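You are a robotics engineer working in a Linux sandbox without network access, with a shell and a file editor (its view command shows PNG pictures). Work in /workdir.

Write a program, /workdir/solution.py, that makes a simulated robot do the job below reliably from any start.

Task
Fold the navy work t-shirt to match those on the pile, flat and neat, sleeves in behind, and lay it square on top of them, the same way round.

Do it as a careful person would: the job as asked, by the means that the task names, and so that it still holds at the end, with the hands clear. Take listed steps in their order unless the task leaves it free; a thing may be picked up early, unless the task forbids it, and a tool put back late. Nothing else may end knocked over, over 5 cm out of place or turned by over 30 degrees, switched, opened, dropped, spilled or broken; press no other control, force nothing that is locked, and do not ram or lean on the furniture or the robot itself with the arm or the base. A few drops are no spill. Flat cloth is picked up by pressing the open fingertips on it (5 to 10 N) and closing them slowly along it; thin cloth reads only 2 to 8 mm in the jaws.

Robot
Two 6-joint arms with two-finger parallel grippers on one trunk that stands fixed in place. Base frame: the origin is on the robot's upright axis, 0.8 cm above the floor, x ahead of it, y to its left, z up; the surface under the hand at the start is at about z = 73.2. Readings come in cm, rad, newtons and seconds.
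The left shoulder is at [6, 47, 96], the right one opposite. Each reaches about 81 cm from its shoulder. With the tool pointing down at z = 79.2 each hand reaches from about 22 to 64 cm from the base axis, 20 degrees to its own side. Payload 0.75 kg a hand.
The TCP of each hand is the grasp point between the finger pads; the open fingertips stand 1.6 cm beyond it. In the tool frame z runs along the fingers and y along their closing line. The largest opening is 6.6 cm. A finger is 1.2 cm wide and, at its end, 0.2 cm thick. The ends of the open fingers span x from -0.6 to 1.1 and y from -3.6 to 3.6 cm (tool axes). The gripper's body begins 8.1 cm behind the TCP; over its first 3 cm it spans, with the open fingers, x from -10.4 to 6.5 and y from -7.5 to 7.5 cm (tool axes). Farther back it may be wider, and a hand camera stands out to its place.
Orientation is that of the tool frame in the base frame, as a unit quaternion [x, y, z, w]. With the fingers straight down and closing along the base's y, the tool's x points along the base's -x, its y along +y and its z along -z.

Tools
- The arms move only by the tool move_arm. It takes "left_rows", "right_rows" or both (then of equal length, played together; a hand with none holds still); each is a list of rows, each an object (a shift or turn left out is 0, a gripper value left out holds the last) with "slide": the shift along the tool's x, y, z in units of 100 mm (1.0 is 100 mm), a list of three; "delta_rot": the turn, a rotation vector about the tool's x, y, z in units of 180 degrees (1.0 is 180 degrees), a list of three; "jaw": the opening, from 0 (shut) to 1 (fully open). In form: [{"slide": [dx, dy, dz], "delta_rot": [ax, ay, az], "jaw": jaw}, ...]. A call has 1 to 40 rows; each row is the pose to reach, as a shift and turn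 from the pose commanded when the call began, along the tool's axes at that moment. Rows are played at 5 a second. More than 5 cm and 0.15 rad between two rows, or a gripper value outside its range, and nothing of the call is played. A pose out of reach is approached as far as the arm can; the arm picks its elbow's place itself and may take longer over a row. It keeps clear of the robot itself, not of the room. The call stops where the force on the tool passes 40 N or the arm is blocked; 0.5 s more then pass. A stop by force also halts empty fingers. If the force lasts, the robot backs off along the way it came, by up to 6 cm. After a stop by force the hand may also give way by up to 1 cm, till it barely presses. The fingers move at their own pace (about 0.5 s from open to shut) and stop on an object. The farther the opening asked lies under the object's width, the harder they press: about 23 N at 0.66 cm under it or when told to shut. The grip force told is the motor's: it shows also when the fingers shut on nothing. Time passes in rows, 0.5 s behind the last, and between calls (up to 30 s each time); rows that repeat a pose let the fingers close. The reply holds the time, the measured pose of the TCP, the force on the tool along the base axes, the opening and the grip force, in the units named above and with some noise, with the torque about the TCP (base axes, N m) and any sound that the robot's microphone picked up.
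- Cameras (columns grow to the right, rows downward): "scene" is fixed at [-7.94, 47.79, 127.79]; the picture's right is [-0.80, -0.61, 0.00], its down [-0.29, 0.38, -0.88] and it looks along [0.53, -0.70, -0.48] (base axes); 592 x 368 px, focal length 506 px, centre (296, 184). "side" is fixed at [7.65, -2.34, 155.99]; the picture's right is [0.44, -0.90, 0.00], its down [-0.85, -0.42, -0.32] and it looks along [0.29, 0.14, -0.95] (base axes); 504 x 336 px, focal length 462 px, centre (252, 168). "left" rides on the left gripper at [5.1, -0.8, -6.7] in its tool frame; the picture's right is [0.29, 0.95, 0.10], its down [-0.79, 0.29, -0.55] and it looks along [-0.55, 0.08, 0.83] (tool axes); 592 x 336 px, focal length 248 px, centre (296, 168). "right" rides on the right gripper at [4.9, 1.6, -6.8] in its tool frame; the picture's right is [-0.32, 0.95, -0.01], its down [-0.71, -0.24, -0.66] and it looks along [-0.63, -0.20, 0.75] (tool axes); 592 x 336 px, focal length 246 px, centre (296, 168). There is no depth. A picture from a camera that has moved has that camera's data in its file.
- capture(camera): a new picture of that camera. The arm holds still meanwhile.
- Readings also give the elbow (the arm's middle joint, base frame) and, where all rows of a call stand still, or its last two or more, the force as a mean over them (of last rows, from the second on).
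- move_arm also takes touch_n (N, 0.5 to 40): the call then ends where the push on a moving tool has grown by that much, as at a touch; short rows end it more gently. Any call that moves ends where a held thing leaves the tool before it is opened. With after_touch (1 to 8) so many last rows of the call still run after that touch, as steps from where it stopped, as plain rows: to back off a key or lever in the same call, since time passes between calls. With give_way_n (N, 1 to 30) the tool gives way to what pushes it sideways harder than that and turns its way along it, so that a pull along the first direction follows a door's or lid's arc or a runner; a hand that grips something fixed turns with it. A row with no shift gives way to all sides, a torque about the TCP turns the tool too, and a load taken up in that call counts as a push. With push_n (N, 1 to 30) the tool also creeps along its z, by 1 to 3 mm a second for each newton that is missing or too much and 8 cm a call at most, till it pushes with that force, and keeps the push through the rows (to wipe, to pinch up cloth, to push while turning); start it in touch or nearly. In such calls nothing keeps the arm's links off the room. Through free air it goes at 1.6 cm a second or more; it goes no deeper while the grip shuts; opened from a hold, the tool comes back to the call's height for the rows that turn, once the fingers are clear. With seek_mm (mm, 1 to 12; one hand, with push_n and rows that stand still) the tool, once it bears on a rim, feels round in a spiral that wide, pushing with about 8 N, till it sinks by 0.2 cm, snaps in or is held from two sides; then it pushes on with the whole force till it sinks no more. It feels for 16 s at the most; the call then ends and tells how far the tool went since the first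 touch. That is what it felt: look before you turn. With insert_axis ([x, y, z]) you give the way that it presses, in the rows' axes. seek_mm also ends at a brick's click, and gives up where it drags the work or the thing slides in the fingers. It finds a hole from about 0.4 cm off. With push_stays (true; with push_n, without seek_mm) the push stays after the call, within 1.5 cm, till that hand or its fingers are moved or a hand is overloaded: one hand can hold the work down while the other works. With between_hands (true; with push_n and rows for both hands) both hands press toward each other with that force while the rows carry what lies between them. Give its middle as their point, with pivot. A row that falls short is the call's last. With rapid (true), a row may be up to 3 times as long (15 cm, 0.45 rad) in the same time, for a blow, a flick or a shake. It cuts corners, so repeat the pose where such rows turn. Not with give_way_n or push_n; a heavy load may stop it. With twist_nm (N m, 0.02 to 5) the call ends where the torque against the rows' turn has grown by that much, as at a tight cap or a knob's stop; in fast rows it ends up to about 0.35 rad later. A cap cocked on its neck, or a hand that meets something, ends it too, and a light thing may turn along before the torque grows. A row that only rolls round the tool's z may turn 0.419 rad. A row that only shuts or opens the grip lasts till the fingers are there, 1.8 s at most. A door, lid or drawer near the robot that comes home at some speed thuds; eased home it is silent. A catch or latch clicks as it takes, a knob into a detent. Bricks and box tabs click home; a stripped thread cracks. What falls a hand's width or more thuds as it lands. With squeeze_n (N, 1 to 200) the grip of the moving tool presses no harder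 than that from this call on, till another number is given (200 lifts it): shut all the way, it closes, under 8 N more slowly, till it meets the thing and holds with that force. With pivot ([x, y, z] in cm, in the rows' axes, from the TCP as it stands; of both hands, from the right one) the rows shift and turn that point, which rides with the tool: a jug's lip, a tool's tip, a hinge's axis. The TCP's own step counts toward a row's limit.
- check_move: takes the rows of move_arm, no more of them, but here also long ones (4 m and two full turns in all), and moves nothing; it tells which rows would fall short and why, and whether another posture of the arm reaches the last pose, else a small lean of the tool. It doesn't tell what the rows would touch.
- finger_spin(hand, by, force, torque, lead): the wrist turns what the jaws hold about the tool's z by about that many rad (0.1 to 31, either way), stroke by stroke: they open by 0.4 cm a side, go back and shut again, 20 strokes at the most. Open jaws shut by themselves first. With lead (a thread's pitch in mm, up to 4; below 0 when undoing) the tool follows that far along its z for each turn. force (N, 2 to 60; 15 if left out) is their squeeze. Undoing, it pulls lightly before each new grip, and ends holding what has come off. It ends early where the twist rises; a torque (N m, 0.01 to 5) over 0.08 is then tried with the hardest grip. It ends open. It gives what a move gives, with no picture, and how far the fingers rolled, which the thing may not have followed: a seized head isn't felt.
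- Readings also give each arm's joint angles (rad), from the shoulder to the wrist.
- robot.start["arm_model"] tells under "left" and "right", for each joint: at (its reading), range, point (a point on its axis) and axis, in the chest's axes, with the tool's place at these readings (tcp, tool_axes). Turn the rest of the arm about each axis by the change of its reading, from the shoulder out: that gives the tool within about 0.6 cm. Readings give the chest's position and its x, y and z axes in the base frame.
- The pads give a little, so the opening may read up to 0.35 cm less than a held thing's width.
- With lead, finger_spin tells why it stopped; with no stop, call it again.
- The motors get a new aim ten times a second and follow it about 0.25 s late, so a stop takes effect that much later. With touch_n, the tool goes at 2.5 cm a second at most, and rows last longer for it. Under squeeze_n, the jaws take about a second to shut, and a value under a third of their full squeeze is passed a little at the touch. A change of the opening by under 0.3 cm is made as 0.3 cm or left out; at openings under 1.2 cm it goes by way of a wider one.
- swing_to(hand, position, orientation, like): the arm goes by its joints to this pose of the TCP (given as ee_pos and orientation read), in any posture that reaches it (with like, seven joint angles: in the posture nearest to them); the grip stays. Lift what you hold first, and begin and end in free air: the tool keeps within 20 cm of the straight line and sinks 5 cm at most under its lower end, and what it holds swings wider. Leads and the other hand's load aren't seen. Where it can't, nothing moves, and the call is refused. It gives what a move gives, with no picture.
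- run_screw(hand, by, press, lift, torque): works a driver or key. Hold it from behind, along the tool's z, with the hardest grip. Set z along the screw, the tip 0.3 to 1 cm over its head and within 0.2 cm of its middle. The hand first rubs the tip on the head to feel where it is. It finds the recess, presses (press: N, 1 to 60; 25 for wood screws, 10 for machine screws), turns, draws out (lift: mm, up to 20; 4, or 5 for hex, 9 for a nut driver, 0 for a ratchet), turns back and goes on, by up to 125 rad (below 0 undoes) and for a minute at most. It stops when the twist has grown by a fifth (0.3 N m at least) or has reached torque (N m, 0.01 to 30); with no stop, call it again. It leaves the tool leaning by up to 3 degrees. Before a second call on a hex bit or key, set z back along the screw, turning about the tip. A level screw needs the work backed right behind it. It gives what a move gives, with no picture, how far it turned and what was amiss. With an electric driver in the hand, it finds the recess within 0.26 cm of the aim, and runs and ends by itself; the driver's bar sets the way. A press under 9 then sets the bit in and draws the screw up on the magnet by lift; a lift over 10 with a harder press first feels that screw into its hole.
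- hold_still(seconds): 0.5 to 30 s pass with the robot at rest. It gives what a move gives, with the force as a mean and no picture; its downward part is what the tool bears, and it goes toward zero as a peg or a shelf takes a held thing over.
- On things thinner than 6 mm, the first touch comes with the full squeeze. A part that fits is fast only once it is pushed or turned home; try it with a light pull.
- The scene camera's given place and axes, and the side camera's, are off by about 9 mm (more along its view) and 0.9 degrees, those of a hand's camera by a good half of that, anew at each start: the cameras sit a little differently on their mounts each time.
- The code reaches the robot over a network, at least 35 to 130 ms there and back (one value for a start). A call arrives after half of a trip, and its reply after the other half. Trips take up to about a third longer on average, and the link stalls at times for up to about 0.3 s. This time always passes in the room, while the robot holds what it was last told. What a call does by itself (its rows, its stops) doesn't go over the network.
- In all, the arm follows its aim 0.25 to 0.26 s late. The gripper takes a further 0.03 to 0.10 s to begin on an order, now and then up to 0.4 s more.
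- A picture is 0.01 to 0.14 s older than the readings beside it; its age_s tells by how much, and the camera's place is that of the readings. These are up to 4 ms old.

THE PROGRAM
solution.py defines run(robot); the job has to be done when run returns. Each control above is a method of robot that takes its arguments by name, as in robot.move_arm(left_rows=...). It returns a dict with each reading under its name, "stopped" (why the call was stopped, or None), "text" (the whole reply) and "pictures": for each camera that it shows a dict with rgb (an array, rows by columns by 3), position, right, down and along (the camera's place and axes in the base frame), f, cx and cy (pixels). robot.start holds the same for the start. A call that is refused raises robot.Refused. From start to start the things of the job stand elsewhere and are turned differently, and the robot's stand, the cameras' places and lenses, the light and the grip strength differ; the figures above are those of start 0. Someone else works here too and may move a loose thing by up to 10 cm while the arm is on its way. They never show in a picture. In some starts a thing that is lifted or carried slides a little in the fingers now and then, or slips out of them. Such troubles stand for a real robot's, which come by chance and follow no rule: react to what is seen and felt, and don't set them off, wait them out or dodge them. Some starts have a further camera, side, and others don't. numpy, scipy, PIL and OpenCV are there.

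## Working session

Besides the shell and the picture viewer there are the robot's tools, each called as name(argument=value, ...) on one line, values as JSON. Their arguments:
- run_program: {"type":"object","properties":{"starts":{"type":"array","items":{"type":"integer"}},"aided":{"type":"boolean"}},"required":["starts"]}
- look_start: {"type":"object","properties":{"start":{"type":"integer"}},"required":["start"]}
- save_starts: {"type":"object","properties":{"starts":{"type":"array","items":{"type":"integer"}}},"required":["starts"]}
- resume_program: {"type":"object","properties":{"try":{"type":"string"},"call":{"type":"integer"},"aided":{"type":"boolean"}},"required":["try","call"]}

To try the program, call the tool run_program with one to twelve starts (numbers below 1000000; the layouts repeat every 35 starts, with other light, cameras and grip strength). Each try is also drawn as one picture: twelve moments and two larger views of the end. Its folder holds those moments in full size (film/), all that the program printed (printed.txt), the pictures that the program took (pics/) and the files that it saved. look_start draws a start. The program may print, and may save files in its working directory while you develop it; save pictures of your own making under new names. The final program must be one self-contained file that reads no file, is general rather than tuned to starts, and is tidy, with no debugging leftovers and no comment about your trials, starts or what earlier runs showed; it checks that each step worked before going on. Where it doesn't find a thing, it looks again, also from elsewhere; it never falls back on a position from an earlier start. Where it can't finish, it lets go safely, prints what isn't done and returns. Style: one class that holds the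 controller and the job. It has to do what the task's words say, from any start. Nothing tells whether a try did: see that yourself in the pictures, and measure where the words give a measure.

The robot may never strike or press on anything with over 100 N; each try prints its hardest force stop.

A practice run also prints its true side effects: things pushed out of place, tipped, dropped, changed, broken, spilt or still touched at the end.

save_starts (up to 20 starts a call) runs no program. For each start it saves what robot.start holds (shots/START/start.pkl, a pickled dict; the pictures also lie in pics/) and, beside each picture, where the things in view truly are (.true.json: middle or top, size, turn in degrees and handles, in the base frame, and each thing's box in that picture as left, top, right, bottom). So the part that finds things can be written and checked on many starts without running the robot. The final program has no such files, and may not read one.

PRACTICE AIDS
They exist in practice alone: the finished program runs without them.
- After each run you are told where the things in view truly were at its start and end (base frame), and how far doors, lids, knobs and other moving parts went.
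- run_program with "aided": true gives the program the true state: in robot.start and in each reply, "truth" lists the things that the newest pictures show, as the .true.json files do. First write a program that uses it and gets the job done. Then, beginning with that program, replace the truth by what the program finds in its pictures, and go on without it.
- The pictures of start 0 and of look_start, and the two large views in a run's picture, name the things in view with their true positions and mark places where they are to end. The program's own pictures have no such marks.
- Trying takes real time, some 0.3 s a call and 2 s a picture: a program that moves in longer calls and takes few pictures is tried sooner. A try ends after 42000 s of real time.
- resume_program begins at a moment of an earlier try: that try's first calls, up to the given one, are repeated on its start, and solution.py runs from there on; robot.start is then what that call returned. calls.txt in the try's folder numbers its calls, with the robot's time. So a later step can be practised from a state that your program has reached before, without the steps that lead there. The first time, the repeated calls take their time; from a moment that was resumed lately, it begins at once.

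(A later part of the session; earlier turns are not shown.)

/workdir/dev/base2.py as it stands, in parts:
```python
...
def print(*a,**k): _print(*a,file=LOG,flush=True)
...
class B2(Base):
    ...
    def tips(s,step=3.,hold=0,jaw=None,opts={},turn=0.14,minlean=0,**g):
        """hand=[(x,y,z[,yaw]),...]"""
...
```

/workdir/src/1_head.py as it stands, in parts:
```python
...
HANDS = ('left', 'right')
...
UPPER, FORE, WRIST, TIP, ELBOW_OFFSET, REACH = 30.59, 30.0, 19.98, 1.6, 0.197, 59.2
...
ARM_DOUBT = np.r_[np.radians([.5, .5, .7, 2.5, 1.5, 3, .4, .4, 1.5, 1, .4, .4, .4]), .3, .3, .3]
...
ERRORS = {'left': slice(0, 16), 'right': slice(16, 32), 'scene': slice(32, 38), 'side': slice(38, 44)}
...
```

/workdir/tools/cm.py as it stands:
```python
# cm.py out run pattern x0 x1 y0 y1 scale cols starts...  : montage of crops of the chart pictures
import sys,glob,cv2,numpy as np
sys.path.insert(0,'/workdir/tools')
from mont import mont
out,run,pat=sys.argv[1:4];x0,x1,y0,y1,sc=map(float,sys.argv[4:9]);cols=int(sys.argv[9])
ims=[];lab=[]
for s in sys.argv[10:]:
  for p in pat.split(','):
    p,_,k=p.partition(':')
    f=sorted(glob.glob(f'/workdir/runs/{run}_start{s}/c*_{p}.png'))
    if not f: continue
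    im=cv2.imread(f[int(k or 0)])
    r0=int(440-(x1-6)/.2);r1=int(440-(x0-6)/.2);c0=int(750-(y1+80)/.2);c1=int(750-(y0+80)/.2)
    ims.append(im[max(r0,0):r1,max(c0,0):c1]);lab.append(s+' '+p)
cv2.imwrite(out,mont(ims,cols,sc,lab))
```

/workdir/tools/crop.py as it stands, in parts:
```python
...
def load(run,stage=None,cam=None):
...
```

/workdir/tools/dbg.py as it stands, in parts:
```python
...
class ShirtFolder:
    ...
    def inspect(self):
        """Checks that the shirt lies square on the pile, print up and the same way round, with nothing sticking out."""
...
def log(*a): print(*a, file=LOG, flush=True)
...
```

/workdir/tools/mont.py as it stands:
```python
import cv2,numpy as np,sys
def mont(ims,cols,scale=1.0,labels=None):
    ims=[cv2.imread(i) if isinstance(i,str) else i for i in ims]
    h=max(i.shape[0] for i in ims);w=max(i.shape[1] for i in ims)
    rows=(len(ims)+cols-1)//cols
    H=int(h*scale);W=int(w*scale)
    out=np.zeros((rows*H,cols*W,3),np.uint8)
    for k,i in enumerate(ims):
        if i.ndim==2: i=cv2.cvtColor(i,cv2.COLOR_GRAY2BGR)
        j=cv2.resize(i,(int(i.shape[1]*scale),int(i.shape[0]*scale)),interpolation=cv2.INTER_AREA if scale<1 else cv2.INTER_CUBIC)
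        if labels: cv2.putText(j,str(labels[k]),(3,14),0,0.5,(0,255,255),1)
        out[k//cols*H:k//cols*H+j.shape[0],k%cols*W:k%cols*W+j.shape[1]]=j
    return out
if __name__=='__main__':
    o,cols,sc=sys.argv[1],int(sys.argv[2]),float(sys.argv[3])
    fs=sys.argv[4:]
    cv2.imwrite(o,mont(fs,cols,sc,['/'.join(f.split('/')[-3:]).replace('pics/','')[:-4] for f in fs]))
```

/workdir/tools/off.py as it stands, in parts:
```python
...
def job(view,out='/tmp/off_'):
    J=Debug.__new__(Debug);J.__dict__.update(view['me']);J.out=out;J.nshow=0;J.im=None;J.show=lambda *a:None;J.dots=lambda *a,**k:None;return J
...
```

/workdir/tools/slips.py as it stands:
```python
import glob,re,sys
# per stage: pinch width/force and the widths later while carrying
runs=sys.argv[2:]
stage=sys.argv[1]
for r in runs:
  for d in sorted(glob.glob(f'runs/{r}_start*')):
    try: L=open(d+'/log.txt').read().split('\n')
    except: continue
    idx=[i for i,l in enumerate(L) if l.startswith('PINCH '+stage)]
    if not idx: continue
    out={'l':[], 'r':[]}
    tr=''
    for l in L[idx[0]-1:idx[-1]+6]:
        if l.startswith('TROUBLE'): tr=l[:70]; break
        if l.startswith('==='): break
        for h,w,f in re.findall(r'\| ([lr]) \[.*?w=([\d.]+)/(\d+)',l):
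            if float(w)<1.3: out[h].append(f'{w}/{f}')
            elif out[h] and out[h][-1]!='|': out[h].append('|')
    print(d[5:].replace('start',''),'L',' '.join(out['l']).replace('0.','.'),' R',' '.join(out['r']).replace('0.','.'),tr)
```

```bash
cd /workdir && python3 tools/slips.py spread 038 039 040 041 042; grep -l 'left the tool\|slipped' runs/0[2-4]*/log.txt
```

```text
038_159 L .23/33 .23/33 .21/33 |  R .21/33 .21/33 .21/33 | 
038_203 L .2/33 .2/32 .2/33 |  R .17/33 .17/33 .17/34 | 
038_215 L .21/34 .21/33 .19/33 |  R .19/33 .19/33 .17/33 | 
038_220 L .26/24 .25/24 .21/24 |  R .2/24 .2/24 .19/24 | 
038_256 L .23/22 .23/22 .2/22 |  R .23/22 .23/22 .2/22 | 
038_276 L .27/33 .26/33 .23/33 |  R .2/33 .16/33 .16/33 | 
038_292 L .0/26 | .0/26 .0/26 | .42/8 .34/6 .3/5 .3/4 |  R .15/33 .15/33 .15/33 | 
038_352 L .2/23 .2/23 .2/23 |  R .17/23 .17/23 .17/23 | 
038_84 L .22/24 .22/24 .2/24 |  R .17/24 .17/24 .17/24 | 
038_94 L .22/20 .2/20 .2/20 |  R .25/6 | .22/20 .22/20 .22/20 .2/20 | 
039_159 L .19/33 .19/33 .19/32 |  R .19/33 .17/33 .17/32 | 
039_203 L .2/33 .2/33 .2/33 |  R .17/34 .17/33 .17/34 | 
039_215 L .21/33 .19/33 .17/33 |  R .21/33 .21/32 .19/34 | 
039_220 L .21/24 .21/24 .18/24 |  R .2/24 .19/24 .19/24 | 
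039_230 L .23/30 .23/30 .2/30 |  R .17/30 .17/30 .17/30 | 
039_241 L .2/33 .2/33 .2/33 |  R .16/33 .16/33 .16/33 | 
039_256 L .2/22 .2/22 .2/22 |  R .23/22 .23/22 .23/22 | 
039_276 L .29/33 .26/33 .24/33 |  R .18/33 .13/33 .13/33 | 
039_292 L .19/33 .19/32 .19/33 |  R .15/32 .15/33 .15/33 | 
039_352 L .23/23 .23/23 .23/23 |  R .2/23 .17/23 .17/23 | 
039_84 L .22/24 .22/24 .17/25 |  R .2/23 .2/24 .17/24 | 
039_94 L .22/20 .2/20 .2/20 |  R .2/20 .2/20 .2/20 | 
040_159 L .23/33 .23/33 .21/33 |  R .21/33 .21/33 .19/34 | 
040_203 L .2/33 .17/33 .17/33 |  R .17/33 .17/33 .17/33 | 
040_215 L .19/34 .19/33 .19/33 |  R .19/33 .19/33 .17/33 | 
040_220 L .19/24 .2/24 .19/24 |  R .19/24 .19/24 .19/24 | 
040_230 L .17/30 .17/30 .17/30 |  R .17/30 .17/30 .17/31 | 
040_241 L .18/33 .18/33 .18/33 |  R .22/33 .19/32 .19/34 | 
040_256 L .23/22 .23/22 .2/22 |  R .2/22 .2/22 .2/22 | 
040_276 L .27/33 .26/33 .26/33 |  R .2/33 .16/33 .16/33 | 
040_292 L .23/34 .23/33 .19/33 |  R .15/33 .15/33 .15/33 | 
040_352 L .2/24 .2/23 .2/23 |  R .2/23 .2/23 .17/23 | 
040_84 L .2/24 .2/24 .14/24 |  R .28/24 .22/24 .22/24 | 
040_94 L .2/20 .2/19 .2/20 |  R .28/6 | .22/19 .22/18 .22/18 .2/19 | 
041_210 L .21/21 .21/21 .21/21 |  R .17/21 .17/21 .17/21 | 
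041_211 L .18/33 .18/33 .18/32 |  R .15/33 .15/33 .15/33 | 
041_213 L .22/33 .22/33 .22/33 |  R .19/33 .16/33 .16/33 | 
041_214 L .19/31 .19/31 .17/31 |  R .21/31 .21/31 .21/31 | 
041_216 L .18/33 .18/33 .18/33 |  R .15/33 .15/33 .15/33 | 
041_217 L .16/33 .16/33 .16/33 |  R .16/33 .16/33 .16/33 | 
041_218 L .22/22 .22/22 .18/22 |  R .25/22 .22/22 .22/22 | 
041_219 L .23/33 .2/33 .19/33 |  R .16/33 .16/33 .16/33 | 
041_223 L .2/33 .18/33 .16/33 |  R .16/34 .16/33 .16/33 | 
041_225 L .18/31 .18/31 .18/31 |  R .18/31 .18/31 .18/31 | 
041_226 L .27/21 .27/20 .23/20 |  R .2/20 .2/20 .2/20 | 
041_227 L .2/33 .2/33  R .11/33 | .18/33 .18/33 .07/33 TROUBLE the shirt has slipped out of the fingers
042_226 L .23/20 .23/20 .23/19 |  R .2/20 .2/20 .2/20 | 
042_227 L .2/34 .18/33 .16/34  R .16/33 .07/33 .0/23 TROUBLE a move ended early (stopped in row 16 (right hand): the held t
042_228 L .19/28 .19/27 .19/27 |  R .17/27 .17/27 .17/27 | 
042_231 L .25/33 .23/33 .23/33 |  R .18/32 .18/33 .16/33 | 
042_232 L .19/22 .19/22 .19/22 |  R .24/22 .22/22 .19/22 | 
042_233 L .23/27 .23/27 .19/27 |  R .17/27 .17/27 .17/27 | 
042_235 L .19/33 .19/33 .16/33 |  R .19/33 .19/32 .16/33 | 
042_236 L .24/33 .24/33 .22/33 |  R .16/33 .16/33 .16/33 | 
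042_237 L .24/31 .24/31 .2/31 |  R .17/31 .17/31 .17/31 | 
042_239 L .21/33 .21/33 .21/33 |  R .16/33 .16/33 .16/33 | 
042_240 L .21/33 .21/34 .18/33 |  R .18/33 .18/33 .15/33 | 
042_242 L .23/23 .23/23 .23/23 |  R .19/23 .19/23 .19/23 | 
runs/021_start10/log.txt
runs/021_start23/log.txt
runs/021_start3/log.txt
runs/021_start5/log.txt
runs/021_start7/log.txt
runs/023_start5/log.txt
runs/028_start107/log.txt
runs/041_start227/log.txt
runs/042_start227/log.txt
runs/042_start236/log.txt
```

```bash
cd /workdir && cat > tools/hemd.py <<'EOF'
import glob,re,sys,numpy as np
rows=[]
for r in sys.argv[1:]:
  for d in sorted(glob.glob(f'runs/{r}_start*')):
    L=open(d+'/log.txt').read().split('\n')
    idx=[i for i,l in enumerate(L) if l.startswith('PINCH spread')]
    if not idx: continue
    c=[l for l in L[:idx[0]] if l.startswith('corners')][-1]
    c=np.array([float(x) for x in re.findall(r'-?\d+\.?\d*',c)]).reshape(2,2)
    u=(c[0]-c[1]); u/=np.linalg.norm(u); a=np.array([u[1],-u[0]])
    l=L[idx[0]-2]
    m=re.findall(r'\| ([lr]) \[(.*?)\] e=\[(.*?)\] ln=(\d+).*?w=([\d.]+)/(\d+)',l)
    o=[]
    for (h,p,e,ln,w,f),cc in zip(m,c):
        p=np.array(p.split(),float)
        o+=[(p[:2]-cc)@a,(p[:2]-cc)@u*(1 if h=='r' else -1),p[2],float(ln),float(w)]
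    if len(o)==10:
        rows.append(o); print(d[5:].replace('start','').ljust(8),' '.join('%5.2f'%x for x in o), 'yaw %.0f'%np.degrees(np.arctan2(a[1],a[0])), c[1].round(0))
R=np.array(rows); print(np.median(R,0).round(2), R.std(0).round(2))
print(np.corrcoef(R[:,0],R[:,4])[0,1],np.corrcoef(R[:,5],R[:,9])[0,1])
EOF
python3 tools/hemd.py 040 041 042; python3 tools/cm.py view/b.png 042 spread:0 20 50 -10 45 3 3 227 226 228 231 232 233
```

```text
040_159   0.36  0.52  0.10  0.00  0.23  0.65  0.75  0.10  0.00  0.21 yaw -10 [ 30. -10.]
040_203   0.48  0.74  0.40 16.00  0.20  0.45  0.35 -0.10  6.00  0.17 yaw 4 [ 24. -16.]
040_215   0.56  0.66 -0.10  0.00  0.19  0.49  0.53  0.20 14.00  0.19 yaw -8 [ 23. -10.]
040_220   0.58  0.82  0.60  0.00  0.20  0.54  0.50  0.10 28.00  0.19 yaw -17 [21. -8.]
040_230   0.57  0.60  0.20  0.00  0.20  0.27  0.58 -0.00  0.00  0.17 yaw 5 [ 36. -10.]
040_241   0.56  0.50  0.30 17.00  0.18  0.65  0.59  0.10  0.00  0.22 yaw 15 [30. -9.]
040_256   0.76  0.58  0.20  0.00  0.23  0.08  0.65 -0.20  0.00  0.20 yaw 8 [40. -7.]
040_276   0.48  0.44  0.40 21.00  0.26  0.48  0.46  0.00  0.00  0.20 yaw 8 [26. -4.]
040_292   0.52  0.49 -0.10  7.00  0.23  0.21  0.76  0.00  0.00  0.15 yaw 16 [ 33. -17.]
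040_352   0.53  0.40  0.10  0.00  0.23  0.42  0.51  0.10  0.00  0.20 yaw -4 [28.  4.]
040_84    0.56  0.78  0.50  0.00  0.22  0.79  0.51  0.20  0.00  0.28 yaw -18 [26.  1.]
040_94    0.62  0.61  0.40  0.00  0.22  0.68  0.49 -0.10  0.00  0.28 yaw -14 [32. -4.]
041_210   0.59  0.44 -0.10 14.00  0.24  0.39  0.69  0.20  5.00  0.17 yaw 3 [24. -7.]
041_211   0.80  1.04  0.70  0.00  0.18  0.49  0.41 -0.10  0.00  0.15 yaw -7 [32. -7.]
041_213   0.63  0.53 -0.10 27.00  0.22  0.60  0.60  0.10 14.00  0.19 yaw 5 [22. -9.]
041_214   0.65  0.72  0.40  0.00  0.19  0.70  0.62  0.20  0.00  0.21 yaw -13 [ 30. -10.]
041_216   0.72  0.82  0.50  0.00  0.18  0.40  0.32 -0.00  0.00  0.15 yaw -6 [ 30. -11.]
041_217   0.49  0.65  0.40 11.00  0.16  0.56  0.65  0.10 24.00  0.16 yaw -5 [ 20. -14.]
041_218   0.54  0.54 -0.30  0.00  0.22  0.66  0.62  0.10  0.00  0.25 yaw -9 [ 27. -18.]
041_219   0.50  0.61  0.20 19.00  0.23  0.06  1.16  0.00  0.00  0.16 yaw 24 [35. -5.]
041_223   0.81  0.85  0.30  0.00  0.20  0.29  0.51 -0.10  0.00  0.16 yaw 2 [37. -6.]
041_225   0.66  0.67  0.50  0.00  0.18  0.28  0.60 -0.00  0.00  0.18 yaw 4 [ 31. -12.]
041_226   0.69  0.91  0.80  5.00  0.27  0.22  0.72 -0.00  0.00  0.20 yaw 13 [ 31. -10.]
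041_227   0.68  0.55  0.30  0.00  0.20  0.31  0.57  0.10 17.00  0.11 yaw 5 [34.  7.]
042_226   0.75  0.99  0.80  4.00  0.23  0.16  0.64 -0.10  0.00  0.20 yaw 12 [ 31. -10.]
042_227   0.51  0.52  0.30  0.00  0.20  0.52  0.88  0.10 15.00  0.16 yaw 5 [34.  6.]
042_228   0.57  0.53  0.20  0.00  0.19  0.43  0.27 -0.10  0.00  0.19 yaw 0 [27. -8.]
042_231   0.46  0.58  0.10 21.00  0.25  0.41  0.44 -0.10  8.00  0.18 yaw 5 [ 24. -24.]
042_232   0.85  0.78  0.60 11.00  0.22  0.53  0.61  0.00  0.00  0.24 yaw 18 [34. -1.]
042_233   0.60  0.30 -0.20  0.00  0.23  0.50  0.52  0.00  0.00  0.17 yaw -3 [ 30. -20.]
042_235   0.65  0.46  0.10  0.00  0.19  0.30  0.61  0.00  0.00  0.19 yaw 11 [31. -6.]
042_236   0.47  0.36 -0.30 16.00  0.24  0.23  0.41 -0.00  0.00  0.16 yaw 11 [ 28. -13.]
042_237   0.61  0.61 -0.10  0.00  0.24  0.41  0.58  0.00  0.00  0.17 yaw 2 [ 35. -10.]
042_239   0.54  0.54  0.00  1.00  0.21  0.23  0.45 -0.00  0.00  0.16 yaw 10 [ 30. -10.]
042_240   0.66  0.65  0.30  0.00  0.21  0.25  0.50 -0.10  0.00  0.18 yaw 6 [ 34. -12.]
042_242   0.58  0.46  0.20  0.00  0.23  0.31  0.41 -0.00  0.00  0.19 yaw 3 [ 28. -20.]
[0.58 0.59 0.25 0.   0.22 0.41 0.57 0.   0.   0.18] [0.11 0.17 0.29 7.99 0.02 0.18 0.16 0.1  7.29 0.03]
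-0.19090127711412136 0.5596835833660792
```

View /workdir/view/b.png

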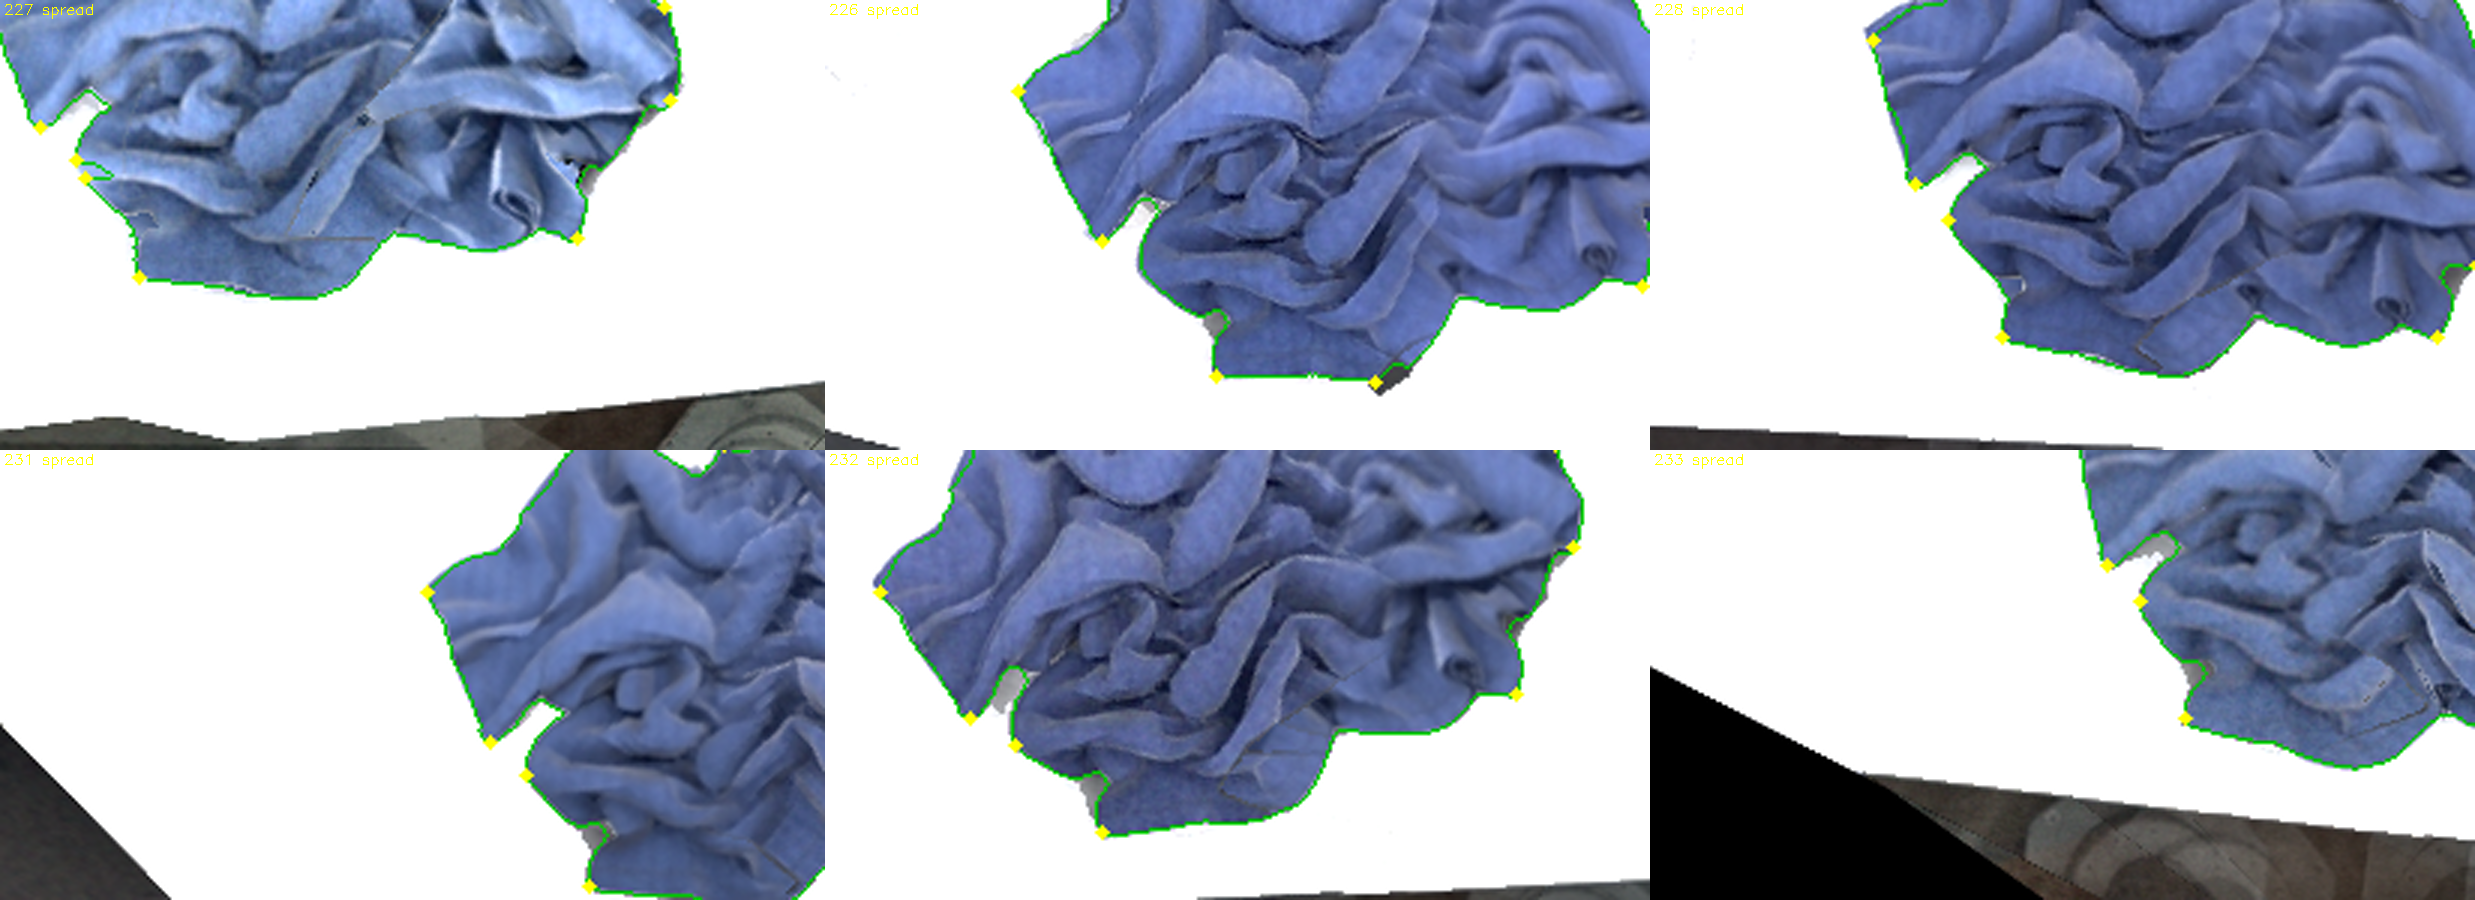

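```bash
cd /workdir && cat tools/off.py; cat tools/h.py | head -30; ls runs/042_start227/v | tr '\n' ' '
```

```text
import sys,glob,pickle,numpy as np,cv2
sys.path.insert(0,'/workdir/tools')
import dbg;from dbg import *
from crop import load
def job(view,out='/tmp/off_'):
    J=Debug.__new__(Debug);J.__dict__.update(view['me']);J.out=out;J.nshow=0;J.im=None;J.show=lambda *a:None;J.dots=lambda *a,**k:None;return J
def draw(J): del J.show,J.dots
import sys;sys.path.insert(0,'/workdir/tools')
from crop import *
from mont import mont
# views of a box round the pile / hanging shirt from the fixed cameras
def proj(v,P):
    ch=v['levers']@v['me']['errors'];ax=Rotation.from_rotvec(ch[:3]).apply([v['right'],v['down'],v['along']]);q=(np.array(P)-v['position']-ch[3:])@ax.T
    return q[:,:2]/q[:,2:]*v['f']+[v['cx'],v['cy']]
ims=[];lab=[]
for s in sys.argv[3:]:
    r,st,c,i=s.split(':');V=load(r.replace('_','_start'),st,[c])
    if not V: continue
    v=V[int(i)];m=v['me'];im=np.float32(v['rgb'][...,::-1]);im=np.uint8(255*np.clip(im/np.percentile(im,97),0,1)**0.6)
    ims.append(cv2.resize(im,(560,350)));lab.append(s)
cv2.imwrite('/workdir/view/a.png',mont(ims,int(sys.argv[1]),float(sys.argv[2]),lab))
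002_left.pkl 004_right.pkl 005_scene.pkl 006_side.pkl 008_left.pkl 010_left.pkl 012_left.pkl 014_left.pkl 016_left.pkl 018_left.pkl 020_right.pkl 022_right.pkl 024_right.pkl 026_right.pkl 028_right.pkl 030_right.pkl 049_right.pkl 051_left.pkl 052_right.pkl 054_left.pkl 055_right.pkl 057_left.pkl 058_right.pkl 065_side.pkl 066_left.pkl 067_right.pkl 076_right.pkl 081_right.pkl 084_side.pkl 085_scene.pkl 
```

```bash
cd /workdir && cat tools/crop.py | head -20; cat > tools/near.py <<'EOF'
import sys,re,glob; sys.path.insert(0,'/workdir/tools')
from off import *
from mont import mont
ims=[];lab=[]
hand=sys.argv[1]
for s in sys.argv[2:]:
    d=s.replace('_','_start'); V=load(d,'spread',[hand])
    L=open(f'/workdir/runs/{d}/log.txt').read().split('\n')
    idx=[i for i,l in enumerate(L) if l.startswith('PINCH spread')]
    c=[l for l in L[:idx[0]] if l.startswith('corners')][-1]
    c=np.array([float(x) for x in re.findall(r'-?\d+\.?\d*',c)]).reshape(2,2)[HANDS.index(hand)]
    m=re.findall(r'\| ([lr]) \[(.*?)\] e=\[(.*?)\] ln=(\d+).*?w=([\d.]+)/(\d+)',L[idx[0]-2])[HANDS.index(hand)]
    p=np.array(m[1].split(),float)
    v=[v for v in V if v['position'][2]-v['me']['table']<24][0]; J=job(v)
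    ch=v['levers']@J.errors; ax=Rotation.from_rotvec(ch[:3]).apply([v['right'],v['down'],v['along']])
    K=np.array([[v['f'],0,v['cx']],[0,v['f'],v['cy']],[0,0,1]]); r=0.04;N=250
    o=c+N/2*r
    P=np.c_[[0,-r,0],[-r,0,0],np.r_[o,J.table+0.4]-v['position']-ch[3:]]
    im=cv2.warpPerspective(np.float32(v['rgb']),K@ax@P,(N,N),flags=cv2.INTER_LINEAR|cv2.WARP_INVERSE_MAP)
    im=np.uint8(255*np.clip(im/np.percentile(im,97),0,1)**0.7)[...,::-1].copy()
    px=lambda q:tuple(np.rint(((o-q[:2])/r)[::-1]).astype(int).tolist())
    cv2.circle(im,px(c),3,(0,255,255),-1);cv2.circle(im,px(p),3,(0,0,255),-1)
    ims.append(im);lab.append(s+' '+m[4])
cv2.imwrite('/workdir/view/a.png',mont(ims,6,1,lab))
EOF
python3 tools/near.py right 041_227 042_227 042_226 042_228 042_231 042_232 042_233 042_235 042_236 042_237 042_239 042_240 040_84 040_94 040_292 041_211 041_216 041_218
```

```text
# crop.py x0 x1 y0 y1 z res cols  RUN:STAGE:CAM[:index] ...   top view of single calibrated views -> view/a.png
import sys,glob,pickle,cv2,numpy as np
sys.path.insert(0,'/workdir/tools')
from scipy.spatial.transform import Rotation
def load(run,stage=None,cam=None):
    out=[];pics={}
    for f in sorted(glob.glob(f'/workdir/runs/{run}/pics/*.png')):
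        if not f.split('/')[-1].startswith('000'):pics.setdefault(f[:-4].split('_')[-1],[]).append(f)
    cnt={}
    for f in sorted(glob.glob(f'/workdir/runs/{run}/v/*.pkl')):
        d=pickle.load(open(f,'rb'));v=d['view'];c=v['cam'];i=cnt.get(c,0);cnt[c]=i+1
        if (stage in(None,v['stage'])) and (cam is None or c in cam):
            v['file']=pics[c][i];v['rgb']=cv2.imread(pics[c][i])[...,::-1].copy();v['me']=m=d['me'];out.append(v)
            if 'fold' not in v['things'] and m['pile'] and m['height']: v['things']['fold']=dict(centre=[*m['pile'][0],m['table']+3.0],yaw=m['pile'][1]-90)
    return out
def top(v,x0,x1,y0,y1,z,res):
    me=v['me'];ch=v['levers']@me['errors'];ax=Rotation.from_rotvec(ch[:3]).apply([v['right'],v['down'],v['along']])
    K=np.array([[v['f'],0,v['cx']],[0,v['f'],v['cy']],[0,0,1]])
    P=np.c_[[0,-1/res,0],[-1/res,0,0],np.r_[x1,y1,me['table']+z]-v['position']-ch[3:]]
    im=cv2.warpPerspective(v['rgb'],K@ax@P,(int((y1-y0)*res),int((x1-x0)*res)),flags=cv2.INTER_CUBIC|cv2.WARP_INVERSE_MAP)
```

View /workdir/view/a.png

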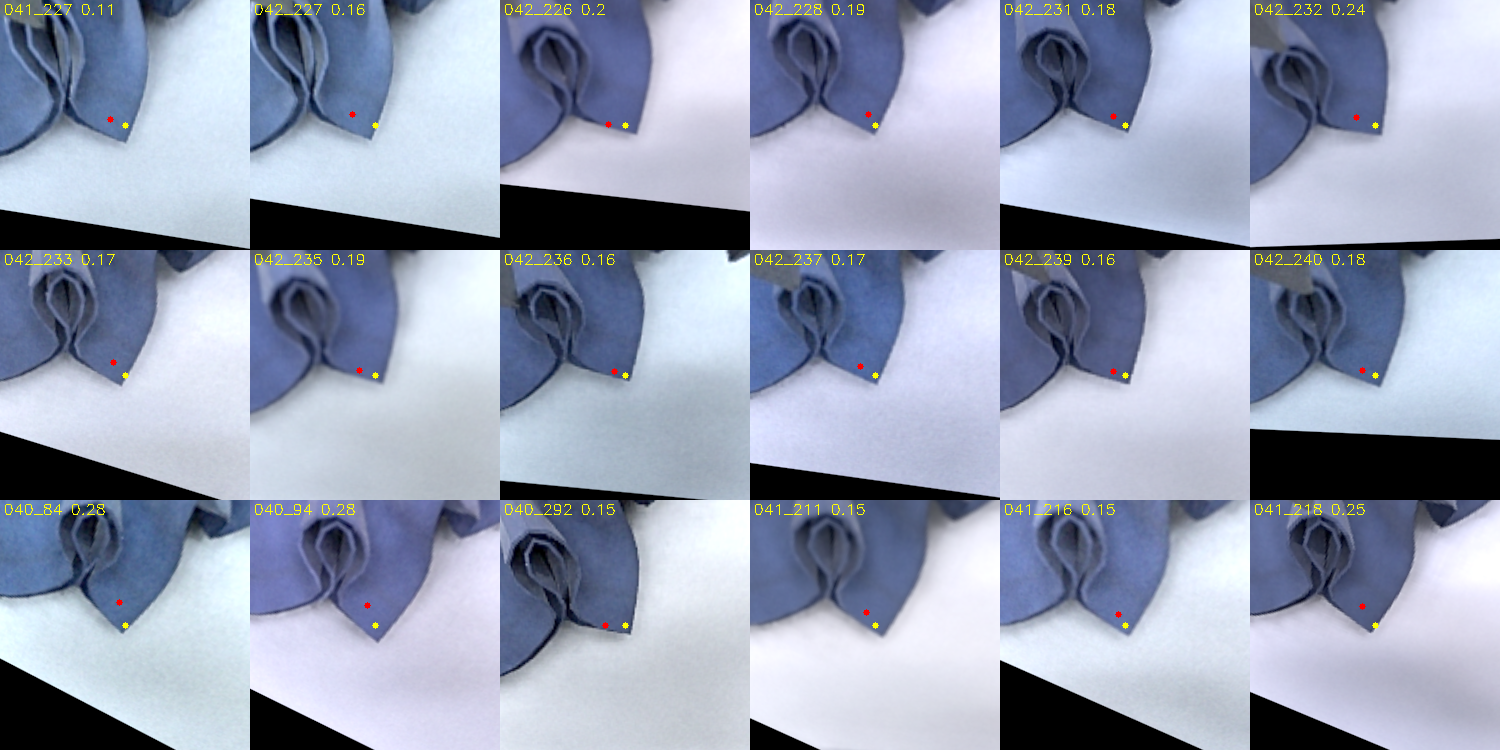

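```bash
cd /workdir && cat > tools/tips.py <<'EOF'
import sys,re,glob; sys.path.insert(0,'/workdir/tools')
from off import *
from mont import mont
ims=[];lab=[]
hand=sys.argv[1]
def toolframe(v):
    A=v['levers'][:,ERRORS[hand]]/ARM_DOUBT
    axes=A[:3,10:13]
    # wrist from joint 5 (roll) and 4 levers
    H=A[:3,3:6].T; C=A[3:,3:6].T
    M=np.vstack([np.cross(np.eye(3),h) for h in H]); d=np.linalg.lstsq(M,C.ravel(),rcond=None)[0]
    wrist=v['position']-d
    return wrist+(WRIST+TIP)*axes[:,2],axes
for s in sys.argv[2:]:
    d=s.replace('_','_start'); V=load(d,'spread',[hand])
    v=[v for v in V if v['position'][2]-v['me']['table']<24][0]; J=job(v)
    tip,axes=toolframe(v); e=J.errors[ERRORS[hand]][10:]*ARM_DOUBT[10:]
    R=np.array([v['right'],v['down'],v['along']])@axes; p=axes.T@(v['position']-tip)
    im=np.float32(v['rgb']); im=np.uint8(255*np.clip(im/np.percentile(im,97),0,1)**0.7)[...,::-1].copy()
    k=2;im=cv2.resize(im,None,fx=k,fy=k)
    for sg,col in ((0,(0,255,255)),(1,(0,0,255))):
        Rr=Rotation.from_rotvec(sg*e[:3]).apply(R); q=(np.array([[0,-2,0],[0,2,0]])-p-sg*e[3:])@Rr.T
        u=q[:,:2]/q[:,2:]*v['f']+[v['cx'],v['cy']]
        for x in u: cv2.circle(im,tuple(np.rint(x*k).astype(int).tolist()),3,col,-1)
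    c=(u.mean(0)*k).astype(int); im=cv2.copyMakeBorder(im,200,200,200,200,0)
    ims.append(im[c[1]+130:c[1]+290,c[0]+40:c[0]+360]);lab.append(s); print(s,p.round(1),np.degrees(e[:3]).round(1),e[3:].round(2))
cv2.imwrite('/workdir/view/a.png',mont(ims,4,1,lab))
EOF
python3 tools/tips.py right 042_227 042_226 042_228 042_231 042_232 042_233 042_235 042_236 042_237 042_239 042_240 040_84 040_94 040_292 041_211 041_218
```

```text
042_227 [ 4.8  0.7 -8. ] [-0.3 -0.1 -0.1] [-0.12  0.12 -0.23]
042_226 [ 5.2  1.3 -7.8] [-0.2  0.4 -0.1] [-0.11  0.29 -0.11]
042_228 [ 4.8  0.7 -7.8] [-0.1 -0.1  0. ] [ 0.15 -0.25  0.34]
042_231 [ 4.7  1.1 -7.8] [ 0.5 -0.4 -0. ] [-0.05  0.24  0.  ]
042_232 [ 4.7  1.6 -7.7] [-0.2  0.  -0.1] [-0.53  0.38  0.28]
042_233 [ 4.8  1.7 -7.8] [ 0.3 -0.1 -0. ] [ 0.4   0.34 -0.16]
042_235 [ 5.1  1.6 -8. ] [-0.   0.3  0.1] [ 0.37 -0.19 -0.13]
042_236 [ 4.8  0.8 -8.1] [-0.1 -0.2 -0. ] [-0.   -0.01 -0.41]
042_237 [ 4.7  1.5 -7.9] [-0.   0.6  0. ] [-0.54  0.07 -0.16]
042_239 [ 5.   1.8 -7.9] [ 0.2  0.2 -0. ] [ 0.18  0.39 -0.13]
042_240 [ 4.4  1.8 -7.9] [-0.2 -0.3 -0. ] [-0.51  0.37  0.1 ]
040_84 [ 5.1  1.7 -8.3] [-0.1 -0.6  0.1] [-0.02  0.22  0.11]
040_94 [ 4.5  1.5 -7.9] [ 0.3  0.7 -0. ] [-0.06  0.17  0.03]
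040_292 [ 5.4  1.  -8. ] [-0.3  0.1  0. ] [0.72 0.1  0.02]
041_211 [ 5.3  2.  -7.9] [-0.1 -0.5  0. ] [-0.42 -0.34  0.37]
041_218 [ 4.4  1.1 -7.8] [-0.2 -0.   0. ] [ 0.07 -0.05 -0.11]
```

View /workdir/view/a.png

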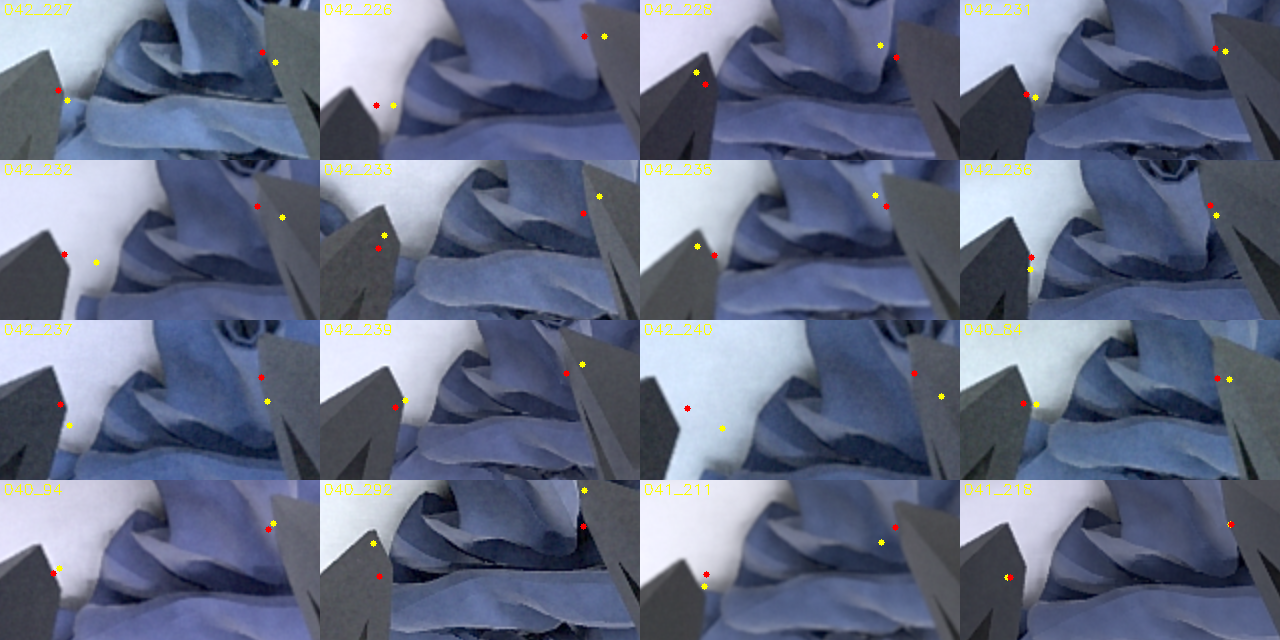

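```bash
cd /workdir && for r in 040 041; do python3 tools/edges.py $r | cut -c1-82 | tail -n 13; grep -h "width = {\|start, end = (" runs/${r}_start2*/solution.py | sort | uniq; done; cat tools/edges.py
```

```text
  94  15.2  16.1  15.1 -14.6 -14.3 -14.3 -19.1 -18.5  18.8  18.6   0.5   0.8   1.2
 159  15.4  16.6  16.0 -14.2   nan   nan -17.0 -17.4  18.4  18.8   1.0   2.4  -0.7
 203  13.5  15.0  15.4 -15.0 -14.8 -15.2 -19.7 -18.4  15.8  15.3  -1.7   1.7  -0.8
 215  13.8  15.3  13.9 -14.6 -14.6 -14.7 -17.7 -17.8  19.1  17.7  -0.5   0.7  -2.6
 220  13.3  13.6  12.6 -14.6 -14.4 -14.2 -19.2 -18.8  18.9  18.3   1.6   1.6  -4.7
 230  16.2  17.8  15.4 -13.8 -13.8   nan -17.1 -17.8  20.7  19.4   1.7   2.2 -10.4
 241  14.6  14.7  13.9 -15.4 -15.2 -14.7 -18.4 -17.5  16.4  17.0  -1.0   0.5   2.6
 256  13.7  14.9  15.6 -14.3 -14.5   nan -21.2 -18.6  16.2  16.1  -1.7   2.4   5.2
 276  14.2  15.3  14.8 -14.8 -14.6 -14.2 -19.6 -17.3  16.3  16.5  -0.6   2.6   2.0
 292  13.9  14.3  14.2 -15.5 -15.4 -15.5 -18.9 -17.4  16.9  17.2  -0.2   0.5   0.7
 352  14.8  14.4  13.5 -14.7 -14.5   nan -20.9   nan  18.0  18.5   0.8   1.6   1.7
mean  14.4  14.9  14.5 -14.6 -14.5 -14.5 -19.0 -17.8  17.4  17.4  -0.2   1.6   0.4
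 std   0.8   1.1   1.0   0.5   0.4   0.5   1.3   0.6   1.4   1.2   1.1   0.7   3.8
        start, end = (chest + waist) / 2, offset(*self.pile, -2 - spare / 2, 2.7 - self.size[1] / 2)
        width = {'left': self.size[1] + 0.8, 'right': self.size[1] - 0.6}
      left(col mid fold)  right(col mid fold) bottom(l r) tips(l r) print x y a | 
 210  12.3  13.5  14.4 -14.6 -14.5 -14.2 -19.0 -17.5  16.8  17.8  -0.5  -0.8  -0.3
 211  16.0  16.3  15.9 -14.8 -14.5 -13.7 -20.3 -19.6  18.5  18.8   2.5   2.0  -3.7
 213  12.7  13.6  13.8 -15.0 -15.0 -14.8 -17.9 -19.2  19.6  18.7   0.9  -1.4  -3.1
 214  15.6  14.5  13.8 -14.2 -14.3   nan -18.6 -17.0  19.2  18.8   3.7  -0.2   3.1
 216  13.2  13.9  15.1 -14.7 -14.7 -15.0 -19.5 -19.0  17.0  17.2  -0.2   0.2  -5.2
 217  13.8  14.6  15.0 -14.8 -14.5 -14.8 -20.9 -19.3  16.4  17.1  -0.8   1.0   1.8
 218  13.8  14.0  13.9 -13.8 -14.3 -14.6 -18.0 -16.9  18.1  18.1   1.2  -0.6  -1.7
 219  13.3  14.5  15.7 -14.4 -15.3 -16.1 -20.2 -17.3  17.2  18.2   0.8  -1.0   4.8
 223  14.1  14.5  15.0 -14.8 -14.3   nan -18.6 -19.2  18.7  18.1   1.3   0.4  -6.7
 225  12.9  13.3  13.6 -14.0 -14.8 -14.7 -20.4 -19.9  16.3  14.9  -0.7   0.1  -7.2
mean  13.5  14.2  14.7 -14.6 -14.5 -14.7 -19.2 -19.1  17.6  18.1   0.8  -0.0  -2.4
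 std   1.1   0.8   0.8   0.4   0.3   0.6   1.0   1.1   1.1   1.1   1.4   1.0   3.9
        start, end = (chest + waist) / 2, offset(*self.pile, -2 - spare / 2, 2.7 - self.size[1] / 2)
        width = {'left': self.size[1] + 0.3, 'right': self.size[1] - 1.1}
# edges.py RUN [stage]: packet edges in the true pile frame (box is +-18.6, +-14.3), from the hand camera
import sys,glob,re
sys.path.insert(0,'/workdir/tools')
from off import *
np.set_printoptions(precision=1,suppress=True,sign=' ',linewidth=200)
def edges(J,V,c,yaw,h):
    cloth,bare,marks=J.chart(V,h);line=J.outline(cloth);line=line[sample(cv2.dilate(np.uint8(bare),disk(1.0)),line)>0];p=local(line,c,yaw)
    def med(m,k): return np.median(p[m,k]) if m.sum()>2 else np.nan
    x,y=p.T;o=[med((abs(x-a)<3)&(y*s>8)&(y*s<20),1) for s in (1,-1) for a in (10,0,-11)]+[med((abs(y-a)<3)&(x<-10),0) for a in (9,-9)]+[x[(abs(y-a)<5)&(x<25)].max(initial=0) or np.nan for a in (7,-7)]
    m,a,f=J.match([(marks,J.print)],c,yaw,0.7)
    return np.r_[o,local(m,c,yaw),a-yaw]
rows=[];print('      left(col mid fold)  right(col mid fold) bottom(l r) tips(l r) print x y a | believed pile - true')
for d in sorted(glob.glob(f'/workdir/runs/{sys.argv[1]}_start*'),key=lambda d:int(d.split('start')[1])):
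    st=sys.argv[2] if len(sys.argv)>2 else 'check'
    V=load(d.split('/')[-1],st,['right'])[-(2 if st=='check' else 1):]
    if not V: continue
    J=job(V[0]);p=V[-1]['things']['fold'];c=np.array(p['centre'][:2]);yaw=p['yaw']+90
    e=np.r_[edges(J,V,c,yaw,p['centre'][2]+(0.3 if st=='fetch' else 2.2)-J.table),local(J.pile[0],c,yaw),J.pile[1]-yaw];rows.append(e)
    print(d.split('start')[1].rjust(4),' '.join('%5.1f'%x for x in e),re.sub(r"[{}' ]",'',open(d+'/log.txt').readline()[4:-1]))
print('mean',' '.join('%5.1f'%x for x in np.nanmedian(rows,0)));print(' std',' '.join('%5.1f'%x for x in np.nanstd(rows,0)))
```

```bash
cd /workdir && python3 tools/h.py 3 1 041_227:spread:right:-1 041_227:spread:left:-1 041_227:spread:side:-1 042_227:spread:right:-1 042_227:spread:left:-1 042_227:spread:side:-1 042_236:sides:right:-1 042_236:sides:left:-1 042_236:sides:side:-1
```

```text
(no output)
```

View /workdir/view/a.png

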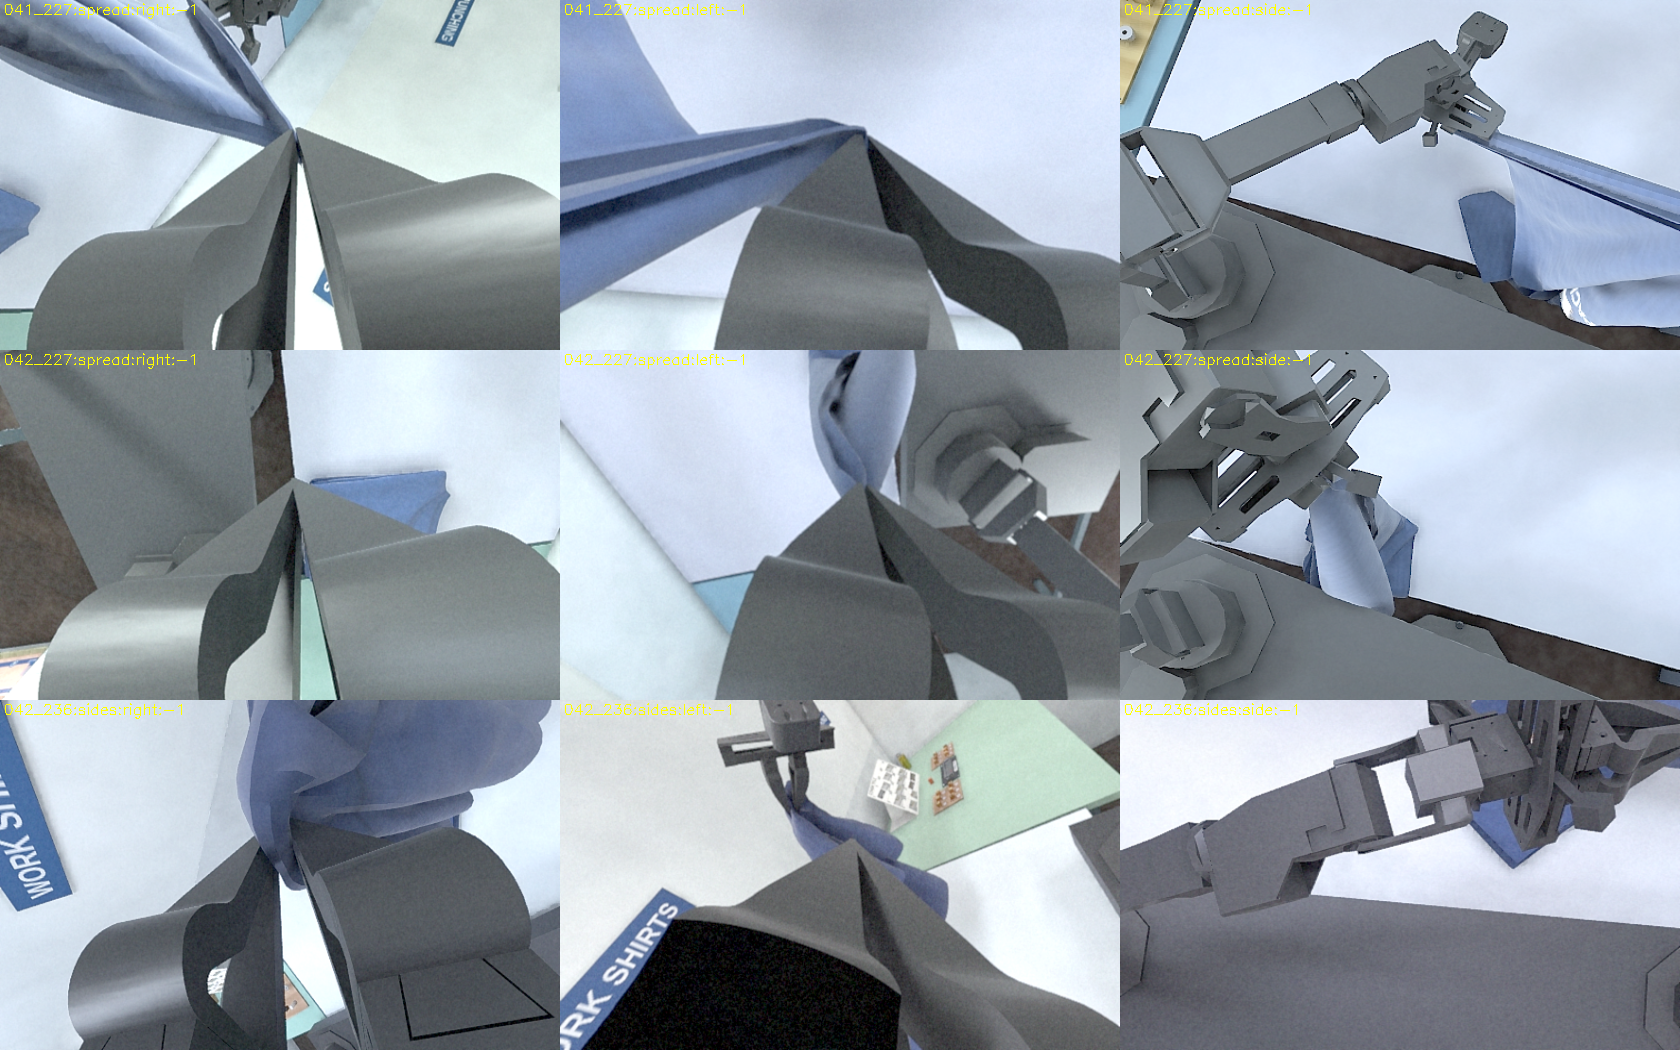

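```bash
cd /workdir
python3 - <<'EOF'
import sys; sys.path.insert(0,'tools')
from ed import *
import inspect,ed; print(inspect.getsource(ed))
EOF
cat tools/st.py | head -20
```

```text
def sub(f,*pairs):
    p='/workdir/src/'+f;s=open(p).read()
    for a,b in zip(pairs[::2],pairs[1::2]):
        assert s.count(a)==1,(f,a,s.count(a));s=s.replace(a,b)
    open(p,'w').write(s)
def put(f,start,end,text):
    p='/workdir/src/'+f;s=open(p).read();a=s.index(start);b=s.index(end,a+1) if end else len(s)
    open(p,'w').write(s[:a]+text+s[b:])

# st.py [starts]: pile and shirt poses of saved starts
import sys,glob,json,os,numpy as np
def get(s):
    T=[t for f in glob.glob(f'/workdir/shots/{s}/pics/*.true.json') for t in (lambda j: j if isinstance(j,list) else j['things'])(json.load(open(f)))]
    p=max([t for t in T if t['name'][:4]=='fold'],key=lambda t:t['centre'][2],default=None);n=next((t for t in T if t['name'][:4]=='navy'),None)
    return p,n,T
if __name__=='__main__':
  for s in sys.argv[1:] or sorted(os.listdir('/workdir/shots'),key=int):
    p,n,T=get(s)
    print(s,int(s)%35,p and (p['centre'][:2],p['yaw']+90),n and [c[:2] for c in n['own_corners'][:2]])
```

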